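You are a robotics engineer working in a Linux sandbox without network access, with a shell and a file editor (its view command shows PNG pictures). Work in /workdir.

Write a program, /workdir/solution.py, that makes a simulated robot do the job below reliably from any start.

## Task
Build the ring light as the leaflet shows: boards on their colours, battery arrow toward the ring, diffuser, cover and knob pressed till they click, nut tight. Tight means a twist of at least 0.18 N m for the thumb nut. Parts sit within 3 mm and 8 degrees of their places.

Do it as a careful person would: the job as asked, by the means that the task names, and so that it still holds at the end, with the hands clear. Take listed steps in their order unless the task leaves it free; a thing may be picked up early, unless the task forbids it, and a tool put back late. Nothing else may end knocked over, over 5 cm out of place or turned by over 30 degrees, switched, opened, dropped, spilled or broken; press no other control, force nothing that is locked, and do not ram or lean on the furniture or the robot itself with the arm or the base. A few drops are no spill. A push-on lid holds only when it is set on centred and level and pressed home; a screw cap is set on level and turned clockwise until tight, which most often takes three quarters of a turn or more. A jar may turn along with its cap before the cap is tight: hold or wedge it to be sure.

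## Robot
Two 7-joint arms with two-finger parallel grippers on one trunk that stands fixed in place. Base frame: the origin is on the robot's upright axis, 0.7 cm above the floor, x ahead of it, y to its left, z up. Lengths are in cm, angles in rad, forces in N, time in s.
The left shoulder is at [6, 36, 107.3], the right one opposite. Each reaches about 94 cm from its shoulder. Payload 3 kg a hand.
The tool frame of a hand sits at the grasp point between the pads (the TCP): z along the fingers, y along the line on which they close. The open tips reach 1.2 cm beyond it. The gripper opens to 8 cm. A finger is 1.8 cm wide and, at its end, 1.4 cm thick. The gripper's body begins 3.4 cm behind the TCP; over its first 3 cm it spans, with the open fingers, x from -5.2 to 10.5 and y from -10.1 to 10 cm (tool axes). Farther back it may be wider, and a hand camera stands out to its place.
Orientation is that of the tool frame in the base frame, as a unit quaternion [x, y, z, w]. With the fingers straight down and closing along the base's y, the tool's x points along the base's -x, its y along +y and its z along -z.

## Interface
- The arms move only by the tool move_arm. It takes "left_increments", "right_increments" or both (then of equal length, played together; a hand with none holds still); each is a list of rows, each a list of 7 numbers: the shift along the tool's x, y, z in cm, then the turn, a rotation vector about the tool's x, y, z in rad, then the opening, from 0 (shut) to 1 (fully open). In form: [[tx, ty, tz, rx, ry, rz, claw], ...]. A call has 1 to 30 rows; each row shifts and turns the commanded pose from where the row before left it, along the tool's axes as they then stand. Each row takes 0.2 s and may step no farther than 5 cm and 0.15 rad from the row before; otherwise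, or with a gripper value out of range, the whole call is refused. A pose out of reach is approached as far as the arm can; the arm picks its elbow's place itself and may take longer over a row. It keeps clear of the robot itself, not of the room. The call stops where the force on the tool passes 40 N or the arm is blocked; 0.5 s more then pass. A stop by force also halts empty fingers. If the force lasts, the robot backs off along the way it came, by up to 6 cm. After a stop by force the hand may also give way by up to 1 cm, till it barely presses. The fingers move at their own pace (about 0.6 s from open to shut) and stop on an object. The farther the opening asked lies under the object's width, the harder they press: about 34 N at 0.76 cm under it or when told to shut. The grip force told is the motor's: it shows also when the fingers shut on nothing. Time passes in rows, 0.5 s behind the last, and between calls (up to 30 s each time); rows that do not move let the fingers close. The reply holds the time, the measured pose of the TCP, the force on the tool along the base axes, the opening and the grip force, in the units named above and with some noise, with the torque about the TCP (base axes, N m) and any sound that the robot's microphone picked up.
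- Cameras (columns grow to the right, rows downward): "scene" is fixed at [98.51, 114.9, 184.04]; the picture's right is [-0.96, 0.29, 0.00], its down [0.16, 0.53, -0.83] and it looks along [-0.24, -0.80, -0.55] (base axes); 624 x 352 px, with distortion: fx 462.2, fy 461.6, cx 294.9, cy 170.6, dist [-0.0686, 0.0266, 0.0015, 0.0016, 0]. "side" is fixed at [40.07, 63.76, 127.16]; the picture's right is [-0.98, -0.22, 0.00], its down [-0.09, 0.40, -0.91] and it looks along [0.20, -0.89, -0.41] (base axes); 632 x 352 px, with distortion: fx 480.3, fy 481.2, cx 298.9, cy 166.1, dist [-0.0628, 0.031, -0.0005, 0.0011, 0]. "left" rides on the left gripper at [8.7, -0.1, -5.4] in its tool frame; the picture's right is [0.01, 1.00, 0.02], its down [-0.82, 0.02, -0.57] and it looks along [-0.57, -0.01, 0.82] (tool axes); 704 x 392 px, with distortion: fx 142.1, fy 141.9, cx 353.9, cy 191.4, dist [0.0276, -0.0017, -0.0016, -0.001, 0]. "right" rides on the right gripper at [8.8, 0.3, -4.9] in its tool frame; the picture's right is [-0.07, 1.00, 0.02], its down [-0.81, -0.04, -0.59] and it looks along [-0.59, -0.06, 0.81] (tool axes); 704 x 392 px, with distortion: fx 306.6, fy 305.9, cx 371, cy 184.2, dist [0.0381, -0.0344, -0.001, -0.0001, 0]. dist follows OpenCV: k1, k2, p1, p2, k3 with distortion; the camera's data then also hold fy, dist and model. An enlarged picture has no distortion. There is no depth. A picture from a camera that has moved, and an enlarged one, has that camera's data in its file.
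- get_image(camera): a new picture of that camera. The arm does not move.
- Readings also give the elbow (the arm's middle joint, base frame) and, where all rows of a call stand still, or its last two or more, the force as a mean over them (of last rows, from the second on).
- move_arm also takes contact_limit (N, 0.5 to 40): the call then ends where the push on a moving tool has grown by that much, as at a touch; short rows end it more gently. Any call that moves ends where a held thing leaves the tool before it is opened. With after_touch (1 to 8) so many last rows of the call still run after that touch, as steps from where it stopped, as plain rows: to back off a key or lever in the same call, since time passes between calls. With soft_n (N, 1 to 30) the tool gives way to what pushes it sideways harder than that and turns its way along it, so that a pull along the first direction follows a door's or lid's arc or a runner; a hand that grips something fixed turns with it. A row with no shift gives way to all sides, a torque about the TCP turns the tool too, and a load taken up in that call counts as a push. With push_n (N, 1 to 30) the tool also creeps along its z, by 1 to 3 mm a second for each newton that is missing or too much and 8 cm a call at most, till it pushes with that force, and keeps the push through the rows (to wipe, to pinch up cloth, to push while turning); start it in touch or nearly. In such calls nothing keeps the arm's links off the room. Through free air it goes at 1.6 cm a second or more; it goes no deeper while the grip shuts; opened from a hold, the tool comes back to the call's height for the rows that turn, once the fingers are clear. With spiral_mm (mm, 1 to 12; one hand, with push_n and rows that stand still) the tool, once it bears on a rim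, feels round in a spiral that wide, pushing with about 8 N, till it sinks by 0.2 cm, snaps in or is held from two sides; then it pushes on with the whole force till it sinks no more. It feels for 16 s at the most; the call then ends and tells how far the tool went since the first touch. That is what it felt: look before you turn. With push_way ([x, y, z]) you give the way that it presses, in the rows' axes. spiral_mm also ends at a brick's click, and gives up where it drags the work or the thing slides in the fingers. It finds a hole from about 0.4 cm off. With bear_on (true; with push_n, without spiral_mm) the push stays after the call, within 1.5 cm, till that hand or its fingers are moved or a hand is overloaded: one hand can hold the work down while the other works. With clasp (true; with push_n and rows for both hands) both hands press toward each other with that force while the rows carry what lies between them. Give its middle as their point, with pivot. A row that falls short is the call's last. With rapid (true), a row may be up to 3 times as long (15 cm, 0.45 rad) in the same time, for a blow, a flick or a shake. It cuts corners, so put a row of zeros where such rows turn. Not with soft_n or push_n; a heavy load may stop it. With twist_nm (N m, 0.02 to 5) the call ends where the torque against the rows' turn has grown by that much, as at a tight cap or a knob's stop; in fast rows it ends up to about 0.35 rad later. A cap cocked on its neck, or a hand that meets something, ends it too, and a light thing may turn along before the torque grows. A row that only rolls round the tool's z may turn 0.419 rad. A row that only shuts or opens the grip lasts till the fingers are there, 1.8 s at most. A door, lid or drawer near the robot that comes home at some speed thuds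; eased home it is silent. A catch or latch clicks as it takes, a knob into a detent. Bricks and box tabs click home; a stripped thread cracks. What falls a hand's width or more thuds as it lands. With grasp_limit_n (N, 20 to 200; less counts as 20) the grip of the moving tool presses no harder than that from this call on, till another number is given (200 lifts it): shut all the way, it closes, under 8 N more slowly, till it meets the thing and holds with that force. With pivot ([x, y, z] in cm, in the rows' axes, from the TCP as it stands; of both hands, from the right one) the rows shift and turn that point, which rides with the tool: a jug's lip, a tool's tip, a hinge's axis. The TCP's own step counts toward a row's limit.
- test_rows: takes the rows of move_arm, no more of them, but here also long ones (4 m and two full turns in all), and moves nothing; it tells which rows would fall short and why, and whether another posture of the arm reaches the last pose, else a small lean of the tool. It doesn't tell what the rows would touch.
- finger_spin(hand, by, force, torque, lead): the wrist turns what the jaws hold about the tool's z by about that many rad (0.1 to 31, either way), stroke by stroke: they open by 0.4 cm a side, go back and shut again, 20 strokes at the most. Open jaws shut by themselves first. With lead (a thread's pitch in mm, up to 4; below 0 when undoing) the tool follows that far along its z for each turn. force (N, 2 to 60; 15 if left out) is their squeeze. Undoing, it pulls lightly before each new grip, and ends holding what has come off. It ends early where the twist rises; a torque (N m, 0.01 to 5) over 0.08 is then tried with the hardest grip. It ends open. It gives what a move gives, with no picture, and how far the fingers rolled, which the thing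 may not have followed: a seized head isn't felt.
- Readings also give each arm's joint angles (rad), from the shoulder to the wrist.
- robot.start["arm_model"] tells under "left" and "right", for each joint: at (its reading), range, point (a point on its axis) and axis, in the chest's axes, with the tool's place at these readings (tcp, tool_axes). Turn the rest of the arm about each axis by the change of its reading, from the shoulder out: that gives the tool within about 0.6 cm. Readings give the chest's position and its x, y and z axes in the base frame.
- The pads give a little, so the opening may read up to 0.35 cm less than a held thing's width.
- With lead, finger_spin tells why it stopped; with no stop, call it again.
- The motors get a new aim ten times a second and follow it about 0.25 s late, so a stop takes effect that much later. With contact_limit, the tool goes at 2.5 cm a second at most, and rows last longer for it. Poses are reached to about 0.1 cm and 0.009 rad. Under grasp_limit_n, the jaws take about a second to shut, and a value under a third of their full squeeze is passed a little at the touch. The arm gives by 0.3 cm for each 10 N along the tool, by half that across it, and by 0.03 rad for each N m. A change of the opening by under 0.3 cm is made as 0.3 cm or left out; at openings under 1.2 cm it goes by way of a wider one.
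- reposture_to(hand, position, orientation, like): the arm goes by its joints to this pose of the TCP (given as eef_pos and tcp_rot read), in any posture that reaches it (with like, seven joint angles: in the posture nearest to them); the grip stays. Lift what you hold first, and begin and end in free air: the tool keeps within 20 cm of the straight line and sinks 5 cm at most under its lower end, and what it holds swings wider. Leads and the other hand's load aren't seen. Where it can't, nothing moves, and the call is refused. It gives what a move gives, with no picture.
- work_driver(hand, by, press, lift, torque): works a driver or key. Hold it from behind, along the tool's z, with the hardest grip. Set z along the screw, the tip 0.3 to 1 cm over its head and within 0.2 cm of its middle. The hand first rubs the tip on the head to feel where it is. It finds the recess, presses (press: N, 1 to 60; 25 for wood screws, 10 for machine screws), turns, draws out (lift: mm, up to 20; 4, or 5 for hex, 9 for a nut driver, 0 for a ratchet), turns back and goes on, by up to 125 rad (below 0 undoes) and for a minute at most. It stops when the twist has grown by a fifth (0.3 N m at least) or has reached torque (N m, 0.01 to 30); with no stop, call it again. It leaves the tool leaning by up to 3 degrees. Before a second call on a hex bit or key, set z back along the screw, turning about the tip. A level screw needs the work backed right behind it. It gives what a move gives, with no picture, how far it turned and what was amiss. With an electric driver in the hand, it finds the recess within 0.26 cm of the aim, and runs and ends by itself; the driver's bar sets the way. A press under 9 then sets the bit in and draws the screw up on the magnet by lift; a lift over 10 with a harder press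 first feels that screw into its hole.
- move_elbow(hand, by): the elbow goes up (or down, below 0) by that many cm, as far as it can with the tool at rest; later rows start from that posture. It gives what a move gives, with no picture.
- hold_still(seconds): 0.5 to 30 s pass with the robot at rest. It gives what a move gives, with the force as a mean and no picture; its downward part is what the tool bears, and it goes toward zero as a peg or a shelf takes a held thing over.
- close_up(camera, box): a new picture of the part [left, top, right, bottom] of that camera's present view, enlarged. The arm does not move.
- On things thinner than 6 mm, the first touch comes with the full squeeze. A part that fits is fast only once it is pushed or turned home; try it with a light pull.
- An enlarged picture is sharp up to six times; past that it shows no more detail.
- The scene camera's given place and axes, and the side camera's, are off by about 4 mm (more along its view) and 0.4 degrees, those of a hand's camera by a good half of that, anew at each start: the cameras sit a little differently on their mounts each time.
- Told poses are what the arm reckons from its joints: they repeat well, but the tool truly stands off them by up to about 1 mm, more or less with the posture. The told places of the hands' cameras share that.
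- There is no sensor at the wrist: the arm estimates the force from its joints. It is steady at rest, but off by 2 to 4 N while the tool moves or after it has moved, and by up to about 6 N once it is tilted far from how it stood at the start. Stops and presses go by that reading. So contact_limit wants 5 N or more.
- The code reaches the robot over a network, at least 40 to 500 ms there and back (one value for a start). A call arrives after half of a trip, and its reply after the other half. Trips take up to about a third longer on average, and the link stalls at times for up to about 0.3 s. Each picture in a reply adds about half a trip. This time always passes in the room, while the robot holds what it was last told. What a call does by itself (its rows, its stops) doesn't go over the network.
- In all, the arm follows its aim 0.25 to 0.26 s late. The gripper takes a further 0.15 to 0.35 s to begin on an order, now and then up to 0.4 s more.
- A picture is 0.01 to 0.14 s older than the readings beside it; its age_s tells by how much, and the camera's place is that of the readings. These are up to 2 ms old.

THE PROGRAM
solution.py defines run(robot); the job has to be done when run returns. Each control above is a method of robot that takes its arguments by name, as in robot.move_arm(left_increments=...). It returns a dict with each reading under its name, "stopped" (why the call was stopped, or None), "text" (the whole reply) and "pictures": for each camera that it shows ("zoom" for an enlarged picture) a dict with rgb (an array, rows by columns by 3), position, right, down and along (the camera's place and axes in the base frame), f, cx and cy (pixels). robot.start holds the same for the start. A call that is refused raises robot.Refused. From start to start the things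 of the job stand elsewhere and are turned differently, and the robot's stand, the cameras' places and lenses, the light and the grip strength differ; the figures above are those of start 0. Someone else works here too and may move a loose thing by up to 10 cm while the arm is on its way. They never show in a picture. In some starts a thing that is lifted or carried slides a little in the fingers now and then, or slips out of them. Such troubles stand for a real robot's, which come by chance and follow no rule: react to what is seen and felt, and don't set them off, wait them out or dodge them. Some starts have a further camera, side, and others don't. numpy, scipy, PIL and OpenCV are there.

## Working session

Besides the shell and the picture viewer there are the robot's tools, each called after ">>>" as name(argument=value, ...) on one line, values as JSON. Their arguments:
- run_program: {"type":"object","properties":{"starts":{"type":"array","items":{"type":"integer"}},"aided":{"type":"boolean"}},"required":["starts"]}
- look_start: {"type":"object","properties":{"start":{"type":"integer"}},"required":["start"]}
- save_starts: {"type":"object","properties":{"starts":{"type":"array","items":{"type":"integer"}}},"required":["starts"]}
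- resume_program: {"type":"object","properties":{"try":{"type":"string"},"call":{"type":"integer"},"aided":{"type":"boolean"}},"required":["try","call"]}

Start 0 reads:
time: 0.0
left_eef_pos: [65.72, 2.06, 103.84]
left_tcp_rot: [0.001, 1.0, 0.001, -0.001]
left_ft_force: [0.0, 0.0, 0.0]
left_moment: [0.0, 0.0, 0.0]
left_gripper_width: 7.99
left_grip_force: 0.1
left_joint angles: [0.45, 0.461, 0.084, 1.513, -0.04, 1.173, 0.539]
left_elbow: [25.01, 26.1, 131.99]
right_eef_pos: [39.3, -53.52, 103.35]
right_tcp_rot: [0.0, 1.0, 0.0, 0.0]
right_ft_force: [0.0, 0.0, 0.0]
right_moment: [0.0, 0.0, 0.0]
right_gripper_width: 7.99
right_grip_force: 0.1
right_joint angles: [-0.501, -0.485, 0.016, 2.662, 0.009, 0.967, -0.49]
right_elbow: [-0.49, -32.28, 139.1]
chest position: [-0.0, 0.02, 107.31]
chest axes: [[1.0, 0.0, 0.0], [0.0, 1.0, 0.0], [0.0, 0.0, 1.0]]
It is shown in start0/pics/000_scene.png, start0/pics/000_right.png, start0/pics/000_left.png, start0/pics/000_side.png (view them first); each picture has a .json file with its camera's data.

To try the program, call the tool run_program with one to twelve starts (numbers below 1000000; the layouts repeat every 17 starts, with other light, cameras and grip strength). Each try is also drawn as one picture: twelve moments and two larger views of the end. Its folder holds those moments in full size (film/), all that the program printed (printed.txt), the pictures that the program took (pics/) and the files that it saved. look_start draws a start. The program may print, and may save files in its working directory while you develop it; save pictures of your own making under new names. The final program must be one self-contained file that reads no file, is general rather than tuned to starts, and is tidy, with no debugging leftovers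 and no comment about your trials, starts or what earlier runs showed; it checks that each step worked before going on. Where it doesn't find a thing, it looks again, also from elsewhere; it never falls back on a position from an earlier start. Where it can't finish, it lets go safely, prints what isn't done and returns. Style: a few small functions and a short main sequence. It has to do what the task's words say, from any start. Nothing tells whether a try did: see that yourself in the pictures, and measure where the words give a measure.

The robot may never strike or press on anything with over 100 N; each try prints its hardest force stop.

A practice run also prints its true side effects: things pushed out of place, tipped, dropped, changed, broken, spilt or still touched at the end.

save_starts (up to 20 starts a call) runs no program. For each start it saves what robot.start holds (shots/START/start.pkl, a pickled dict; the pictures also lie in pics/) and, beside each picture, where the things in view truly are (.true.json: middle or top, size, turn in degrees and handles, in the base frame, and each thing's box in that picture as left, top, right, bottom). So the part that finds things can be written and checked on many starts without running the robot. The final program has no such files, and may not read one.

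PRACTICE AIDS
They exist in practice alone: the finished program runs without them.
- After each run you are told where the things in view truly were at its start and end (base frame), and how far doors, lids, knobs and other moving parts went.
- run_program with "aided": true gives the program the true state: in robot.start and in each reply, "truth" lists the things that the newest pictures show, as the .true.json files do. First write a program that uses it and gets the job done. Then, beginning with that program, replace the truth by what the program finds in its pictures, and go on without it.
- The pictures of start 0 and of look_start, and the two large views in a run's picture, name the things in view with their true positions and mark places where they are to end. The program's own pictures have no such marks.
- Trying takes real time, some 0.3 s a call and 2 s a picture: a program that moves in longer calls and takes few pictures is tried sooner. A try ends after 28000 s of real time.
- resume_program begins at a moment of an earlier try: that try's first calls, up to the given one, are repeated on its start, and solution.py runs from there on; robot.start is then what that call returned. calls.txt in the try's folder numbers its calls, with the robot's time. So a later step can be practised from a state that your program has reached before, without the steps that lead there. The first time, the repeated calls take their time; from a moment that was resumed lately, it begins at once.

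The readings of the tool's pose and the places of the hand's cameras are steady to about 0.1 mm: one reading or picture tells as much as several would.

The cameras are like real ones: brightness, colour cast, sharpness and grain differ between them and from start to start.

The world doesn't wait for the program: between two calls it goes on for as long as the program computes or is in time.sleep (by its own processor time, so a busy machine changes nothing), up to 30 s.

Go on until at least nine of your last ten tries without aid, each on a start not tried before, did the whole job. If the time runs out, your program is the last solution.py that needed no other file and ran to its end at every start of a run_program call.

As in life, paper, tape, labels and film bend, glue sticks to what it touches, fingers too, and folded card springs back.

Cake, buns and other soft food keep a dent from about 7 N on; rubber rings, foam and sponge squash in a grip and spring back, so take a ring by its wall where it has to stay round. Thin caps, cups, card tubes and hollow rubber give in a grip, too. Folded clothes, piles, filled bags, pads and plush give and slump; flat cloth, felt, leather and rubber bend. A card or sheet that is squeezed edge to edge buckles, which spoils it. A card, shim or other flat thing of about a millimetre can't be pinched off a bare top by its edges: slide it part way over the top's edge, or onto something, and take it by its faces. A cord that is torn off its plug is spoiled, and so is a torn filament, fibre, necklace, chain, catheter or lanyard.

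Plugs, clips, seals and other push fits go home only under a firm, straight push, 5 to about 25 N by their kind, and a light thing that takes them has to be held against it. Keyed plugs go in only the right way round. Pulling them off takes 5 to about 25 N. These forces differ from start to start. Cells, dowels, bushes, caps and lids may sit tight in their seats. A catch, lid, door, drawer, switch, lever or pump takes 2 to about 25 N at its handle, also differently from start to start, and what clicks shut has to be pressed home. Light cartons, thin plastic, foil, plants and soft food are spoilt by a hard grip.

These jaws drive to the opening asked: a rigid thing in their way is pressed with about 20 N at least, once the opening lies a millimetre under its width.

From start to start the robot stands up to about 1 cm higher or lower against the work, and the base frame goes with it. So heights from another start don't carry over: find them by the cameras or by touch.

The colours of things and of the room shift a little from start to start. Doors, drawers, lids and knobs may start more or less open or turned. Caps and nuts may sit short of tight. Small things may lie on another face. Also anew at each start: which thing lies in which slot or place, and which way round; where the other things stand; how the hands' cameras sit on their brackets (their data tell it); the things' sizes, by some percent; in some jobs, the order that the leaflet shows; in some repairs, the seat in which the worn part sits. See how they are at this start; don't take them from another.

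```bash
cd /workdir; ls -laR . | head -50; cat start0/pics/*.json
```

```text
.:
total 16
drwxr-xr-x  4 agent agent 4096 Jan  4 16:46 .
drwxr-xr-x 22 root  root  4096 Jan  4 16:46 ..
drwxr-xr-x  2 agent agent 4096 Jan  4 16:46 pics
drwxr-xr-x  3 agent agent 4096 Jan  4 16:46 start0

./pics:
total 8
drwxr-xr-x 2 agent agent 4096 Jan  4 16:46 .
drwxr-xr-x 4 agent agent 4096 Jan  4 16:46 ..

./start0:
total 12
drwxr-xr-x 3 agent agent 4096 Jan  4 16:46 .
drwxr-xr-x 4 agent agent 4096 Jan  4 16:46 ..
drwxr-xr-x 2 agent agent 4096 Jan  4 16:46 pics

./start0/pics:
total 1464
drwxr-xr-x 2 agent agent   4096 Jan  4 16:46 .
drwxr-xr-x 3 agent agent   4096 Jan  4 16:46 ..
-rw-r--r-- 1 agent agent    275 Jan  1  1970 000_left.json
-rw-r--r-- 1 agent agent 372621 Jan  1  1970 000_left.png
-rw-r--r-- 1 agent agent    277 Jan  1  1970 000_right.json
-rw-r--r-- 1 agent agent 404515 Jan  1  1970 000_right.png
-rw-r--r-- 1 agent agent    273 Jan  1  1970 000_scene.json
-rw-r--r-- 1 agent agent 357338 Jan  1  1970 000_scene.png
-rw-r--r-- 1 agent agent    275 Jan  1  1970 000_side.json
-rw-r--r-- 1 agent agent 334542 Jan  1  1970 000_side.png
{"position": [57.05, 1.98, 109.14], "right": [-0.0086, 0.9998, -0.0148], "down": [0.8229, 0.0155, 0.568], "along": [0.5682, -0.0073, -0.8229], "f": 142.1, "cx": 353.9, "cy": 191.4, "fy": 141.9, "dist": [0.0276, -0.0017, -0.0016, -0.001, 0], "model": "radial", "age_s": 0.102}{"position": [30.54, -53.2, 108.38], "right": [0.0665, 0.9975, -0.0223], "down": [0.8058, -0.0405, 0.5908], "along": [0.5885, -0.0572, -0.8065], "f": 306.6, "cx": 371.0, "cy": 184.2, "fy": 305.9, "dist": [0.0381, -0.0344, -0.001, -0.0001, 0], "model": "radial", "age_s": 0.119}{"position": [98.51, 114.9, 184.04], "right": [-0.9579, 0.287, 0.0], "down": [0.1582, 0.5281, -0.8343],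 "along": [-0.2395, -0.7992, -0.5513], "f": 462.2, "cx": 294.9, "cy": 170.6, "fy": 461.6, "dist": [-0.0686, 0.0266, 0.0015, 0.0016, 0], "model": "radial", "age_s": 0.121}{"position": [40.07, 63.76, 127.16], "right": [-0.9765, -0.2154, 0.0], "down": [-0.0893, 0.4047, -0.9101], "along": [0.1961, -0.8887, -0.4145], "f": 480.3, "cx": 298.9, "cy": 166.1, "fy": 481.2, "dist": [-0.0628, 0.031, -0.0005, 0.0011, 0], "model": "radial", "age_s": 0.119}
```

View /workdir/start0/pics/000_scene.png

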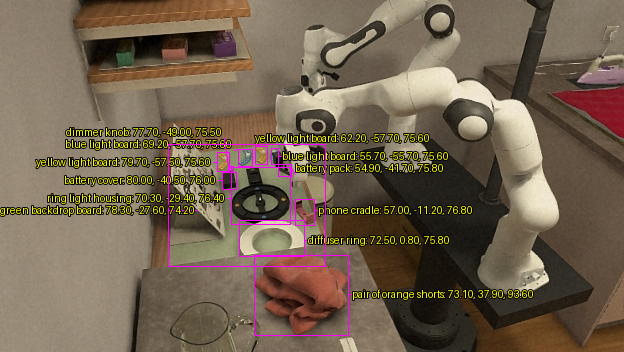

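View /workdir/start0/pics/000_right.png

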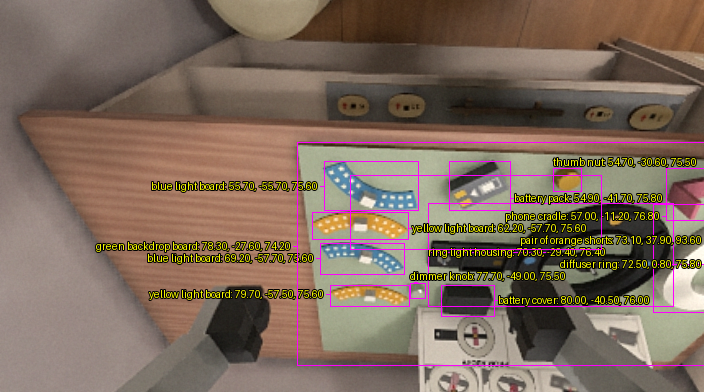

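View /workdir/start0/pics/000_left.png

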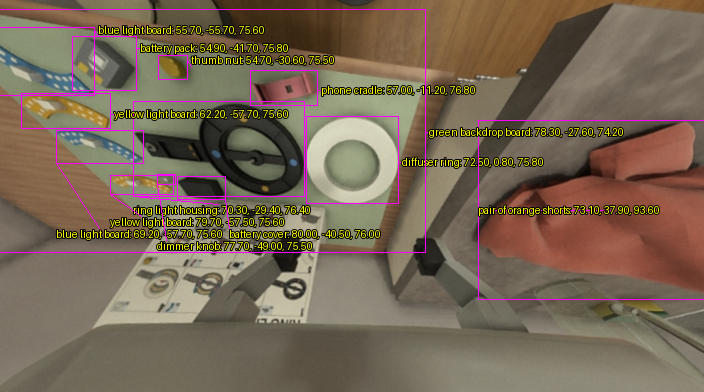

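View /workdir/start0/pics/000_side.png

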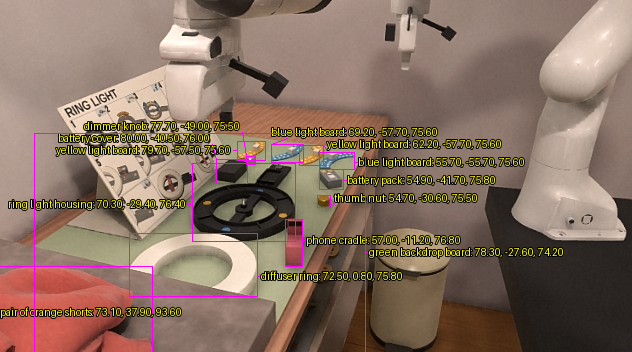

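>>> save_starts(starts=[0,1,2,3,4,5,6,7,8,9,10,11,12,13,14,15,16])

```text
shots/0: start.pkl, pics/000_scene.true.json, pics/000_right.true.json, pics/000_left.true.json, pics/000_side.true.json
shots/1: start.pkl, pics/000_scene.true.json, pics/000_right.true.json, pics/000_left.true.json, pics/000_side.true.json
shots/2: start.pkl, pics/000_scene.true.json, pics/000_right.true.json, pics/000_left.true.json, pics/000_side.true.json
shots/3: start.pkl, pics/000_scene.true.json, pics/000_right.true.json, pics/000_left.true.json, pics/000_side.true.json
shots/4: start.pkl, pics/000_scene.true.json, pics/000_right.true.json, pics/000_left.true.json, pics/000_side.true.json
shots/5: start.pkl, pics/000_scene.true.json, pics/000_right.true.json, pics/000_left.true.json, pics/000_side.true.json
shots/6: start.pkl, pics/000_scene.true.json, pics/000_right.true.json, pics/000_left.true.json, pics/000_side.true.json
shots/7: start.pkl, pics/000_scene.true.json, pics/000_right.true.json, pics/000_left.true.json, pics/000_side.true.json
shots/8: start.pkl, pics/000_scene.true.json, pics/000_right.true.json, pics/000_left.true.json, pics/000_side.true.json
shots/9: start.pkl, pics/000_scene.true.json, pics/000_right.true.json, pics/000_left.true.json, pics/000_side.true.json
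shots/10: start.pkl, pics/000_scene.true.json, pics/000_right.true.json, pics/000_left.true.json, pics/000_side.true.json
shots/11: start.pkl, pics/000_scene.true.json, pics/000_right.true.json, pics/000_left.true.json, pics/000_side.true.json
shots/12: start.pkl, pics/000_scene.true.json, pics/000_right.true.json, pics/000_left.true.json, pics/000_side.true.json
shots/13: start.pkl, pics/000_scene.true.json, pics/000_right.true.json, pics/000_left.true.json, pics/000_side.true.json
shots/14: start.pkl, pics/000_scene.true.json, pics/000_right.true.json, pics/000_left.true.json, pics/000_side.true.json
shots/15: start.pkl, pics/000_scene.true.json, pics/000_right.true.json, pics/000_left.true.json, pics/000_side.true.json
shots/16: start.pkl, pics/000_scene.true.json, pics/000_right.true.json, pics/000_left.true.json, pics/000_side.true.json
```

```bash
cd /workdir; ls -la shots/0 shots/0/pics; cat shots/0/pics/000_right.true.json; echo; cat shots/0/pics/000_scene.true.json; python3 -c "
import pickle
d=pickle.load(open('shots/0/start.pkl','rb'))
for k,v in d.items():
    if k!='pictures': print(k,v)
for c,p in d['pictures'].items():
    print(c,{k:(v if k!='rgb' else v.shape) for k,v in p.items()})
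"; nproc; free -g; python3 -c "import cv2, scipy, numpy; print(cv2.__version__, scipy.__version__, numpy.__version__)"; pip list 2>/dev/null
```

```text
shots/0:
total 2932
drwxr-xr-x  3 agent agent    4096 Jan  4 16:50 .
drwxr-xr-x 19 agent agent    4096 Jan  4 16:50 ..
drwxr-xr-x  2 agent agent    4096 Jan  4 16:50 pics
-rw-r--r--  1 agent agent 2987611 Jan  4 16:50 start.pkl

shots/0/pics:
total 1472
drwxr-xr-x 2 agent agent   4096 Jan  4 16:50 .
drwxr-xr-x 3 agent agent   4096 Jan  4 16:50 ..
-rw-r--r-- 1 agent agent    275 Jan  1  1970 000_left.json
-rw-r--r-- 1 agent agent 364623 Jan  1  1970 000_left.png
-rw-r--r-- 1 agent agent   2366 Jan  1  1970 000_left.true.json
-rw-r--r-- 1 agent agent    277 Jan  1  1970 000_right.json
-rw-r--r-- 1 agent agent 408429 Jan  1  1970 000_right.png
-rw-r--r-- 1 agent agent   2380 Jan  1  1970 000_right.true.json
-rw-r--r-- 1 agent agent    273 Jan  1  1970 000_scene.json
-rw-r--r-- 1 agent agent 356985 Jan  1  1970 000_scene.png
-rw-r--r-- 1 agent agent   2351 Jan  1  1970 000_scene.true.json
-rw-r--r-- 1 agent agent    275 Jan  1  1970 000_side.json
-rw-r--r-- 1 agent agent 326327 Jan  1  1970 000_side.png
-rw-r--r-- 1 agent agent   2379 Jan  1  1970 000_side.true.json
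{"time_s": 0.0, "things": [{"name": "ring light housing", "centre": [70.3, -29.4, 76.4], "size": [35.7, 22.4, 3.4], "yaw": -95.0, "tilt": 0, "foot_top_z": [74.7, 78.1], "box": [428, 203, 673, 306]}, {"name": "yellow light board", "centre": [62.2, -57.7, 75.6], "size": [14.3, 5.0, 1.8], "yaw": 82.0, "tilt": 0, "foot_top_z": [74.7, 76.5], "box": [312, 212, 408, 239]}, {"name": "blue light board", "centre": [55.7, -55.7, 75.6], "size": [14.3, 5.0, 1.8], "yaw": -120.0, "tilt": 0, "foot_top_z": [74.7, 76.5], "box": [324, 161, 418, 210]}, {"name": "yellow light board", "centre": [79.7, -57.5, 75.6], "size": [14.3, 5.0, 1.8], "yaw": 80.0, "tilt": 0, "foot_top_z": [74.7, 76.5], "box": [330, 285, 409, 306]}, {"name": "blue light board", "centre": [69.2, -57.7, 75.6], "size": [14.3, 5.0, 1.8], "yaw": 67.0, "tilt": 0, "foot_top_z": [74.7, 76.5], "box": [320, 243, 404, 274]}, {"name": "battery pack", "centre": [54.9, -41.7, 75.8], "size": [6.3, 3.8, 2.2], "yaw": 121.0, "tilt": 0, "foot_top_z": [74.7, 76.9], "box": [449, 161, 510, 210]}, {"name": "phone cradle", "centre": [57.0, -11.2, 76.8], "size": [3.0, 9.7, 4.2], "yaw": -169.0, "tilt": 0, "foot_top_z": [74.7, 78.9], "box": [666, 168, 771, 220]}, {"name": "battery cover", "centre": [80.0, -40.5, 76.0], "size": [7.6, 5.1, 2.6], "yaw": 85.0, "tilt": 0, "foot_top_z": [74.7, 77.3], "box": [441, 285, 494, 316]}, {"name": "diffuser ring", "centre": [72.5, 0.8, 75.8], "size": [22.4, 22.4, 2.3], "yaw": 27.0, "tilt": 0, "foot_top_z": [74.7, 77.0], "box": [653, 204, 795, 312]}, {"name": "thumb nut", "centre": [54.7, -30.6, 75.5], "size": [2.7, 2.7, 1.6], "yaw": -134.0, "tilt": 0, "foot_top_z": [74.7, 76.2], "box": [553, 168, 581, 191]}, {"name": "dimmer knob", "centre": [77.7, -49.0, 75.5], "size": [2.3, 2.3, 1.7], "yaw": -40.0, "tilt": 0,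 "foot_top_z": [74.7, 76.3], "box": [410, 283, 425, 298]}, {"name": "pair of orange shorts", "centre": [73.1, 37.9, 93.6], "corners": [[64.6, 45.1, 92.7], [67.0, 26.6, 92.8], [80.7, 25.6, 91.4], [78.5, 49.2, 90.7]], "top_z": 102.0, "own_corners": [[69.0, 39.4, 90.4], [68.2, 27.5, 90.5], [78.9, 25.4, 90.8], [82.9, 39.2, 90.6]], "lies_open": 0.18, "neck": [74.5, 30.0, 90.5], "box": [350, 175, 601, 249]}, {"name": "green backdrop board", "centre": [78.3, -27.6, 74.2], "size": [79.1, 52.6, 0.8], "yaw": -95.0, "tilt": 0, "foot_top_z": [73.8, 74.7], "box": [297, 142, 785, 365]}]}
{"time_s": 0.0, "things": [{"name": "ring light housing", "centre": [70.3, -29.4, 76.4], "size": [35.7, 22.4, 3.4], "yaw": -95.0, "tilt": 0, "foot_top_z": [74.7, 78.1], "box": [231, 167, 290, 224]}, {"name": "yellow light board", "centre": [62.2, -57.7, 75.6], "size": [14.3, 5.0, 1.8], "yaw": 82.0, "tilt": 0, "foot_top_z": [74.7, 76.5], "box": [255, 146, 267, 164]}, {"name": "blue light board", "centre": [55.7, -55.7, 75.6], "size": [14.3, 5.0, 1.8], "yaw": -120.0, "tilt": 0, "foot_top_z": [74.7, 76.5], "box": [271, 148, 278, 164]}, {"name": "yellow light board", "centre": [79.7, -57.5, 75.6], "size": [14.3, 5.0, 1.8], "yaw": 80.0, "tilt": 0, "foot_top_z": [74.7, 76.5], "box": [217, 152, 229, 171]}, {"name": "blue light board", "centre": [69.2, -57.7, 75.6], "size": [14.3, 5.0, 1.8], "yaw": 67.0, "tilt": 0, "foot_top_z": [74.7, 76.5], "box": [238, 149, 252, 166]}, {"name": "battery pack", "centre": [54.9, -41.7, 75.8], "size": [6.3, 3.8, 2.2], "yaw": 121.0, "tilt": 0, "foot_top_z": [74.7, 76.9], "box": [278, 164, 291, 176]}, {"name": "phone cradle", "centre": [57.0, -11.2, 76.8], "size": [3.0, 9.7, 4.2], "yaw": -169.0, "tilt": 0, "foot_top_z": [74.7, 78.9], "box": [295, 199, 314, 225]}, {"name": "battery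 cover", "centre": [80.0, -40.5, 76.0], "size": [7.6, 5.1, 2.6], "yaw": 85.0, "tilt": 0, "foot_top_z": [74.7, 77.3], "box": [222, 172, 236, 189]}, {"name": "diffuser ring", "centre": [72.5, 0.8, 75.8], "size": [22.4, 22.4, 2.3], "yaw": 27.0, "tilt": 0, "foot_top_z": [74.7, 77.0], "box": [239, 220, 304, 256]}, {"name": "thumb nut", "centre": [54.7, -30.6, 75.5], "size": [2.7, 2.7, 1.6], "yaw": -134.0, "tilt": 0, "foot_top_z": [74.7, 76.2]}, {"name": "dimmer knob", "centre": [77.7, -49.0, 75.5], "size": [2.3, 2.3, 1.7], "yaw": -40.0, "tilt": 0, "foot_top_z": [74.7, 76.3], "box": [228, 166, 233, 172]}, {"name": "pair of orange shorts", "centre": [73.1, 37.9, 93.6], "corners": [[64.6, 45.1, 92.7], [67.0, 26.6, 92.8], [80.7, 25.6, 91.4], [78.5, 49.2, 90.7]], "top_z": 102.0, "own_corners": [[69.0, 39.4, 90.4], [68.2, 27.5, 90.5], [78.9, 25.4, 90.8], [82.9, 39.2, 90.6]], "lies_open": 0.18, "neck": [74.5, 30.0, 90.5], "box": [254, 255, 348, 335]}, {"name": "green backdrop board", "centre": [78.3, -27.6, 74.2], "size": [79.1, 52.6, 0.8], "yaw": -95.0, "tilt": 0, "foot_top_z": [73.8, 74.7], "box": [168, 144, 325, 266]}]}stopped None
text time: 0.0
left_eef_pos: [65.72, 2.06, 103.84]
left_tcp_rot: [0.001, 1.0, 0.001, -0.001]
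left_ft_force: [0.0, 0.0, 0.0]
left_moment: [0.0, 0.0, 0.0]
left_gripper_width: 7.99
left_grip_force: 0.1
left_joint angles: [0.45, 0.461, 0.084, 1.513, -0.04, 1.173, 0.539]
left_elbow: [25.01, 26.1, 131.99]
right_eef_pos: [39.3, -53.52, 103.35]
right_tcp_rot: [0.0, 1.0, 0.0, 0.0]
right_ft_force: [0.0, 0.0, 0.0]
right_moment: [0.0, 0.0, 0.0]
right_gripper_width: 7.99
right_grip_force: 0.1
right_joint angles: [-0.501, -0.485, 0.016, 2.662, 0.009, 0.967, -0.49]
right_elbow: [-0.49, -32.28, 139.1]
chest position: [-0.0, 0.02, 107.31]
chest axes: [[1.0, 0.0, 0.0], [0.0, 1.0, 0.0], [0.0, 0.0, 1.0]]
time 0.0
left_eef_pos [65.72, 2.06, 103.84]
left_tcp_rot [0.001, 1.0, 0.001, -0.001]
left_ft_force [0.0, 0.0, 0.0]
left_moment [0.0, 0.0, 0.0]
left_gripper_width 7.99
left_grip_force 0.1
left_joint angles [0.45, 0.461, 0.084, 1.513, -0.04, 1.173, 0.539]
left_elbow [25.01, 26.1, 131.99]
right_eef_pos [39.3, -53.52, 103.35]
right_tcp_rot [0.0, 1.0, 0.0, 0.0]
right_ft_force [0.0, 0.0, 0.0]
right_moment [0.0, 0.0, 0.0]
right_gripper_width 7.99
right_grip_force 0.1
right_joint angles [-0.501, -0.485, 0.016, 2.662, 0.009, 0.967, -0.49]
right_elbow [-0.49, -32.28, 139.1]
chest position [-0.0, 0.02, 107.31]
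chest axes [[1.0, 0.0, 0.0], [0.0, 1.0, 0.0], [0.0, 0.0, 1.0]]
arm_model {'left': {'at': [0.44942, 0.46024, 0.08308, 1.5132, -0.04032, 1.17234, 0.53878], 'range': [[-2.86234, 2.86234], [-1.72788, 1.72788], [-2.86234, 2.86234], [0.10472, 3.03687], [-2.86234, 2.86234], [-0.57596, 3.12414], [-3.64774, 2.07694]], 'point': [[6.0, 36.0, 0.0], [6.0, 36.0, 0.0], [18.64, 29.9, 28.31], [24.98, 26.08, 24.66], [58.24, 6.55, 17.26], [58.24, 6.55, 17.26], [65.76, 2.04, 6.54]], 'axis': [[0.0, 0.0, -1.0], [0.4345, 0.9007, 0.0], [-0.4001, 0.193, -0.8959], [0.5, 0.8652, -0.0369], [-0.7898, 0.4731, 0.3903], [0.514, 0.8578, 0.0003], [0.0021, -0.0016, 1.0]], 'slides': [False, False, False, False, False, False, False], 'tcp': [65.74, 2.05, -3.46], 'tool_axes': [[-1.0, 0.001, 0.0021], [0.001, 1.0, 0.0016], [-0.0021, 0.0016, -1.0]]}, 'right': {'at': [-0.50021, -0.4852, 0.01571, 2.6611, 0.00942, 0.96639, -0.49114], 'range': [[-2.86234, 2.86234], [-1.72788, 1.72788], [-2.86234, 2.86234], [0.10472, 3.03687], [-2.86234, 2.86234], [-0.57596, 3.12414], [-3.64774, 2.07694]], 'point': [[6.0, -36.0, 0.0], [6.0, -36.0, 0.0], [-6.93, -28.93, 27.95], [-0.47, -32.32, 31.8], [31.55, -49.37, 16.74], [31.55, -49.37, 16.74], [39.3, -53.52, 6.04]], 'axis': [[0.0, 0.0, 1.0], [0.4796, 0.8775, 0.0], [-0.4093, 0.2237, 0.8845], [0.4674, 0.884, -0.0073], [0.7251, -0.3881, -0.5688], [0.4722, 0.8815, 0.0004], [-0.0003, 0.0006, -1.0]], 'slides': [False, False, False, False, False, False, False], 'tcp': [39.3, -53.51, -3.96], 'tool_axes': [[-1.0, 0.0006, 0.0003], [0.0006, 1.0, 0.0006], [-0.0003, 0.0006, -1.0]]}}
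scene {'position': array([ 98.51, 114.9 , 184.04]), 'right': array([-0.9579,  0.287 ,  0.    ]), 'down': array([ 0.1582,  0.5281, -0.8343]), 'along': array([-0.2395, -0.7992, -0.5513]), 'f': 462.2, 'cx': 294.9, 'cy': 170.6, 'fy': 461.6, 'dist': array([-0.0686,  0.0266,  0.0015,  0.0016,  0.    ]), 'model': 'radial', 'age_s': 0.121, 'rgb': (352, 624, 3)}
right {'position': array([ 30.54, -53.2 , 108.38]), 'right': array([ 0.0665,  0.9975, -0.0223]), 'down': array([ 0.8058, -0.0405,  0.5908]), 'along': array([ 0.5885, -0.0572, -0.8065]), 'f': 306.6, 'cx': 371.0, 'cy': 184.2, 'fy': 305.9, 'dist': array([ 0.0381, -0.0344, -0.001 , -0.0001,  0.    ]), 'model': 'radial', 'age_s': 0.119, 'rgb': (392, 704, 3)}
left {'position': array([ 57.05,   1.98, 109.14]), 'right': array([-0.0086,  0.9998, -0.0148]), 'down': array([0.8229, 0.0155, 0.568 ]), 'along': array([ 0.5682, -0.0073, -0.8229]), 'f': 142.1, 'cx': 353.9, 'cy': 191.4, 'fy': 141.9, 'dist': array([ 0.0276, -0.0017, -0.0016, -0.001 ,  0.    ]), 'model': 'radial', 'age_s': 0.102, 'rgb': (392, 704, 3)}
side {'position': array([ 40.07,  63.76, 127.16]), 'right': array([-0.9765, -0.2154,  0.    ]), 'down': array([-0.0893,  0.4047, -0.9101]), 'along': array([ 0.1961, -0.8887, -0.4145]), 'f': 480.3, 'cx': 298.9, 'cy': 166.1, 'fy': 481.2, 'dist': array([-0.0628,  0.031 , -0.0005,  0.0011,  0.    ]), 'model': 'radial', 'age_s': 0.119, 'rgb': (352, 632, 3)}
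2
               total        used        free      shared  buff/cache   available
Mem:               3           0           3           0           0           3
Swap:              0           0           0
4.12.0 1.16.1 2.3.5
```

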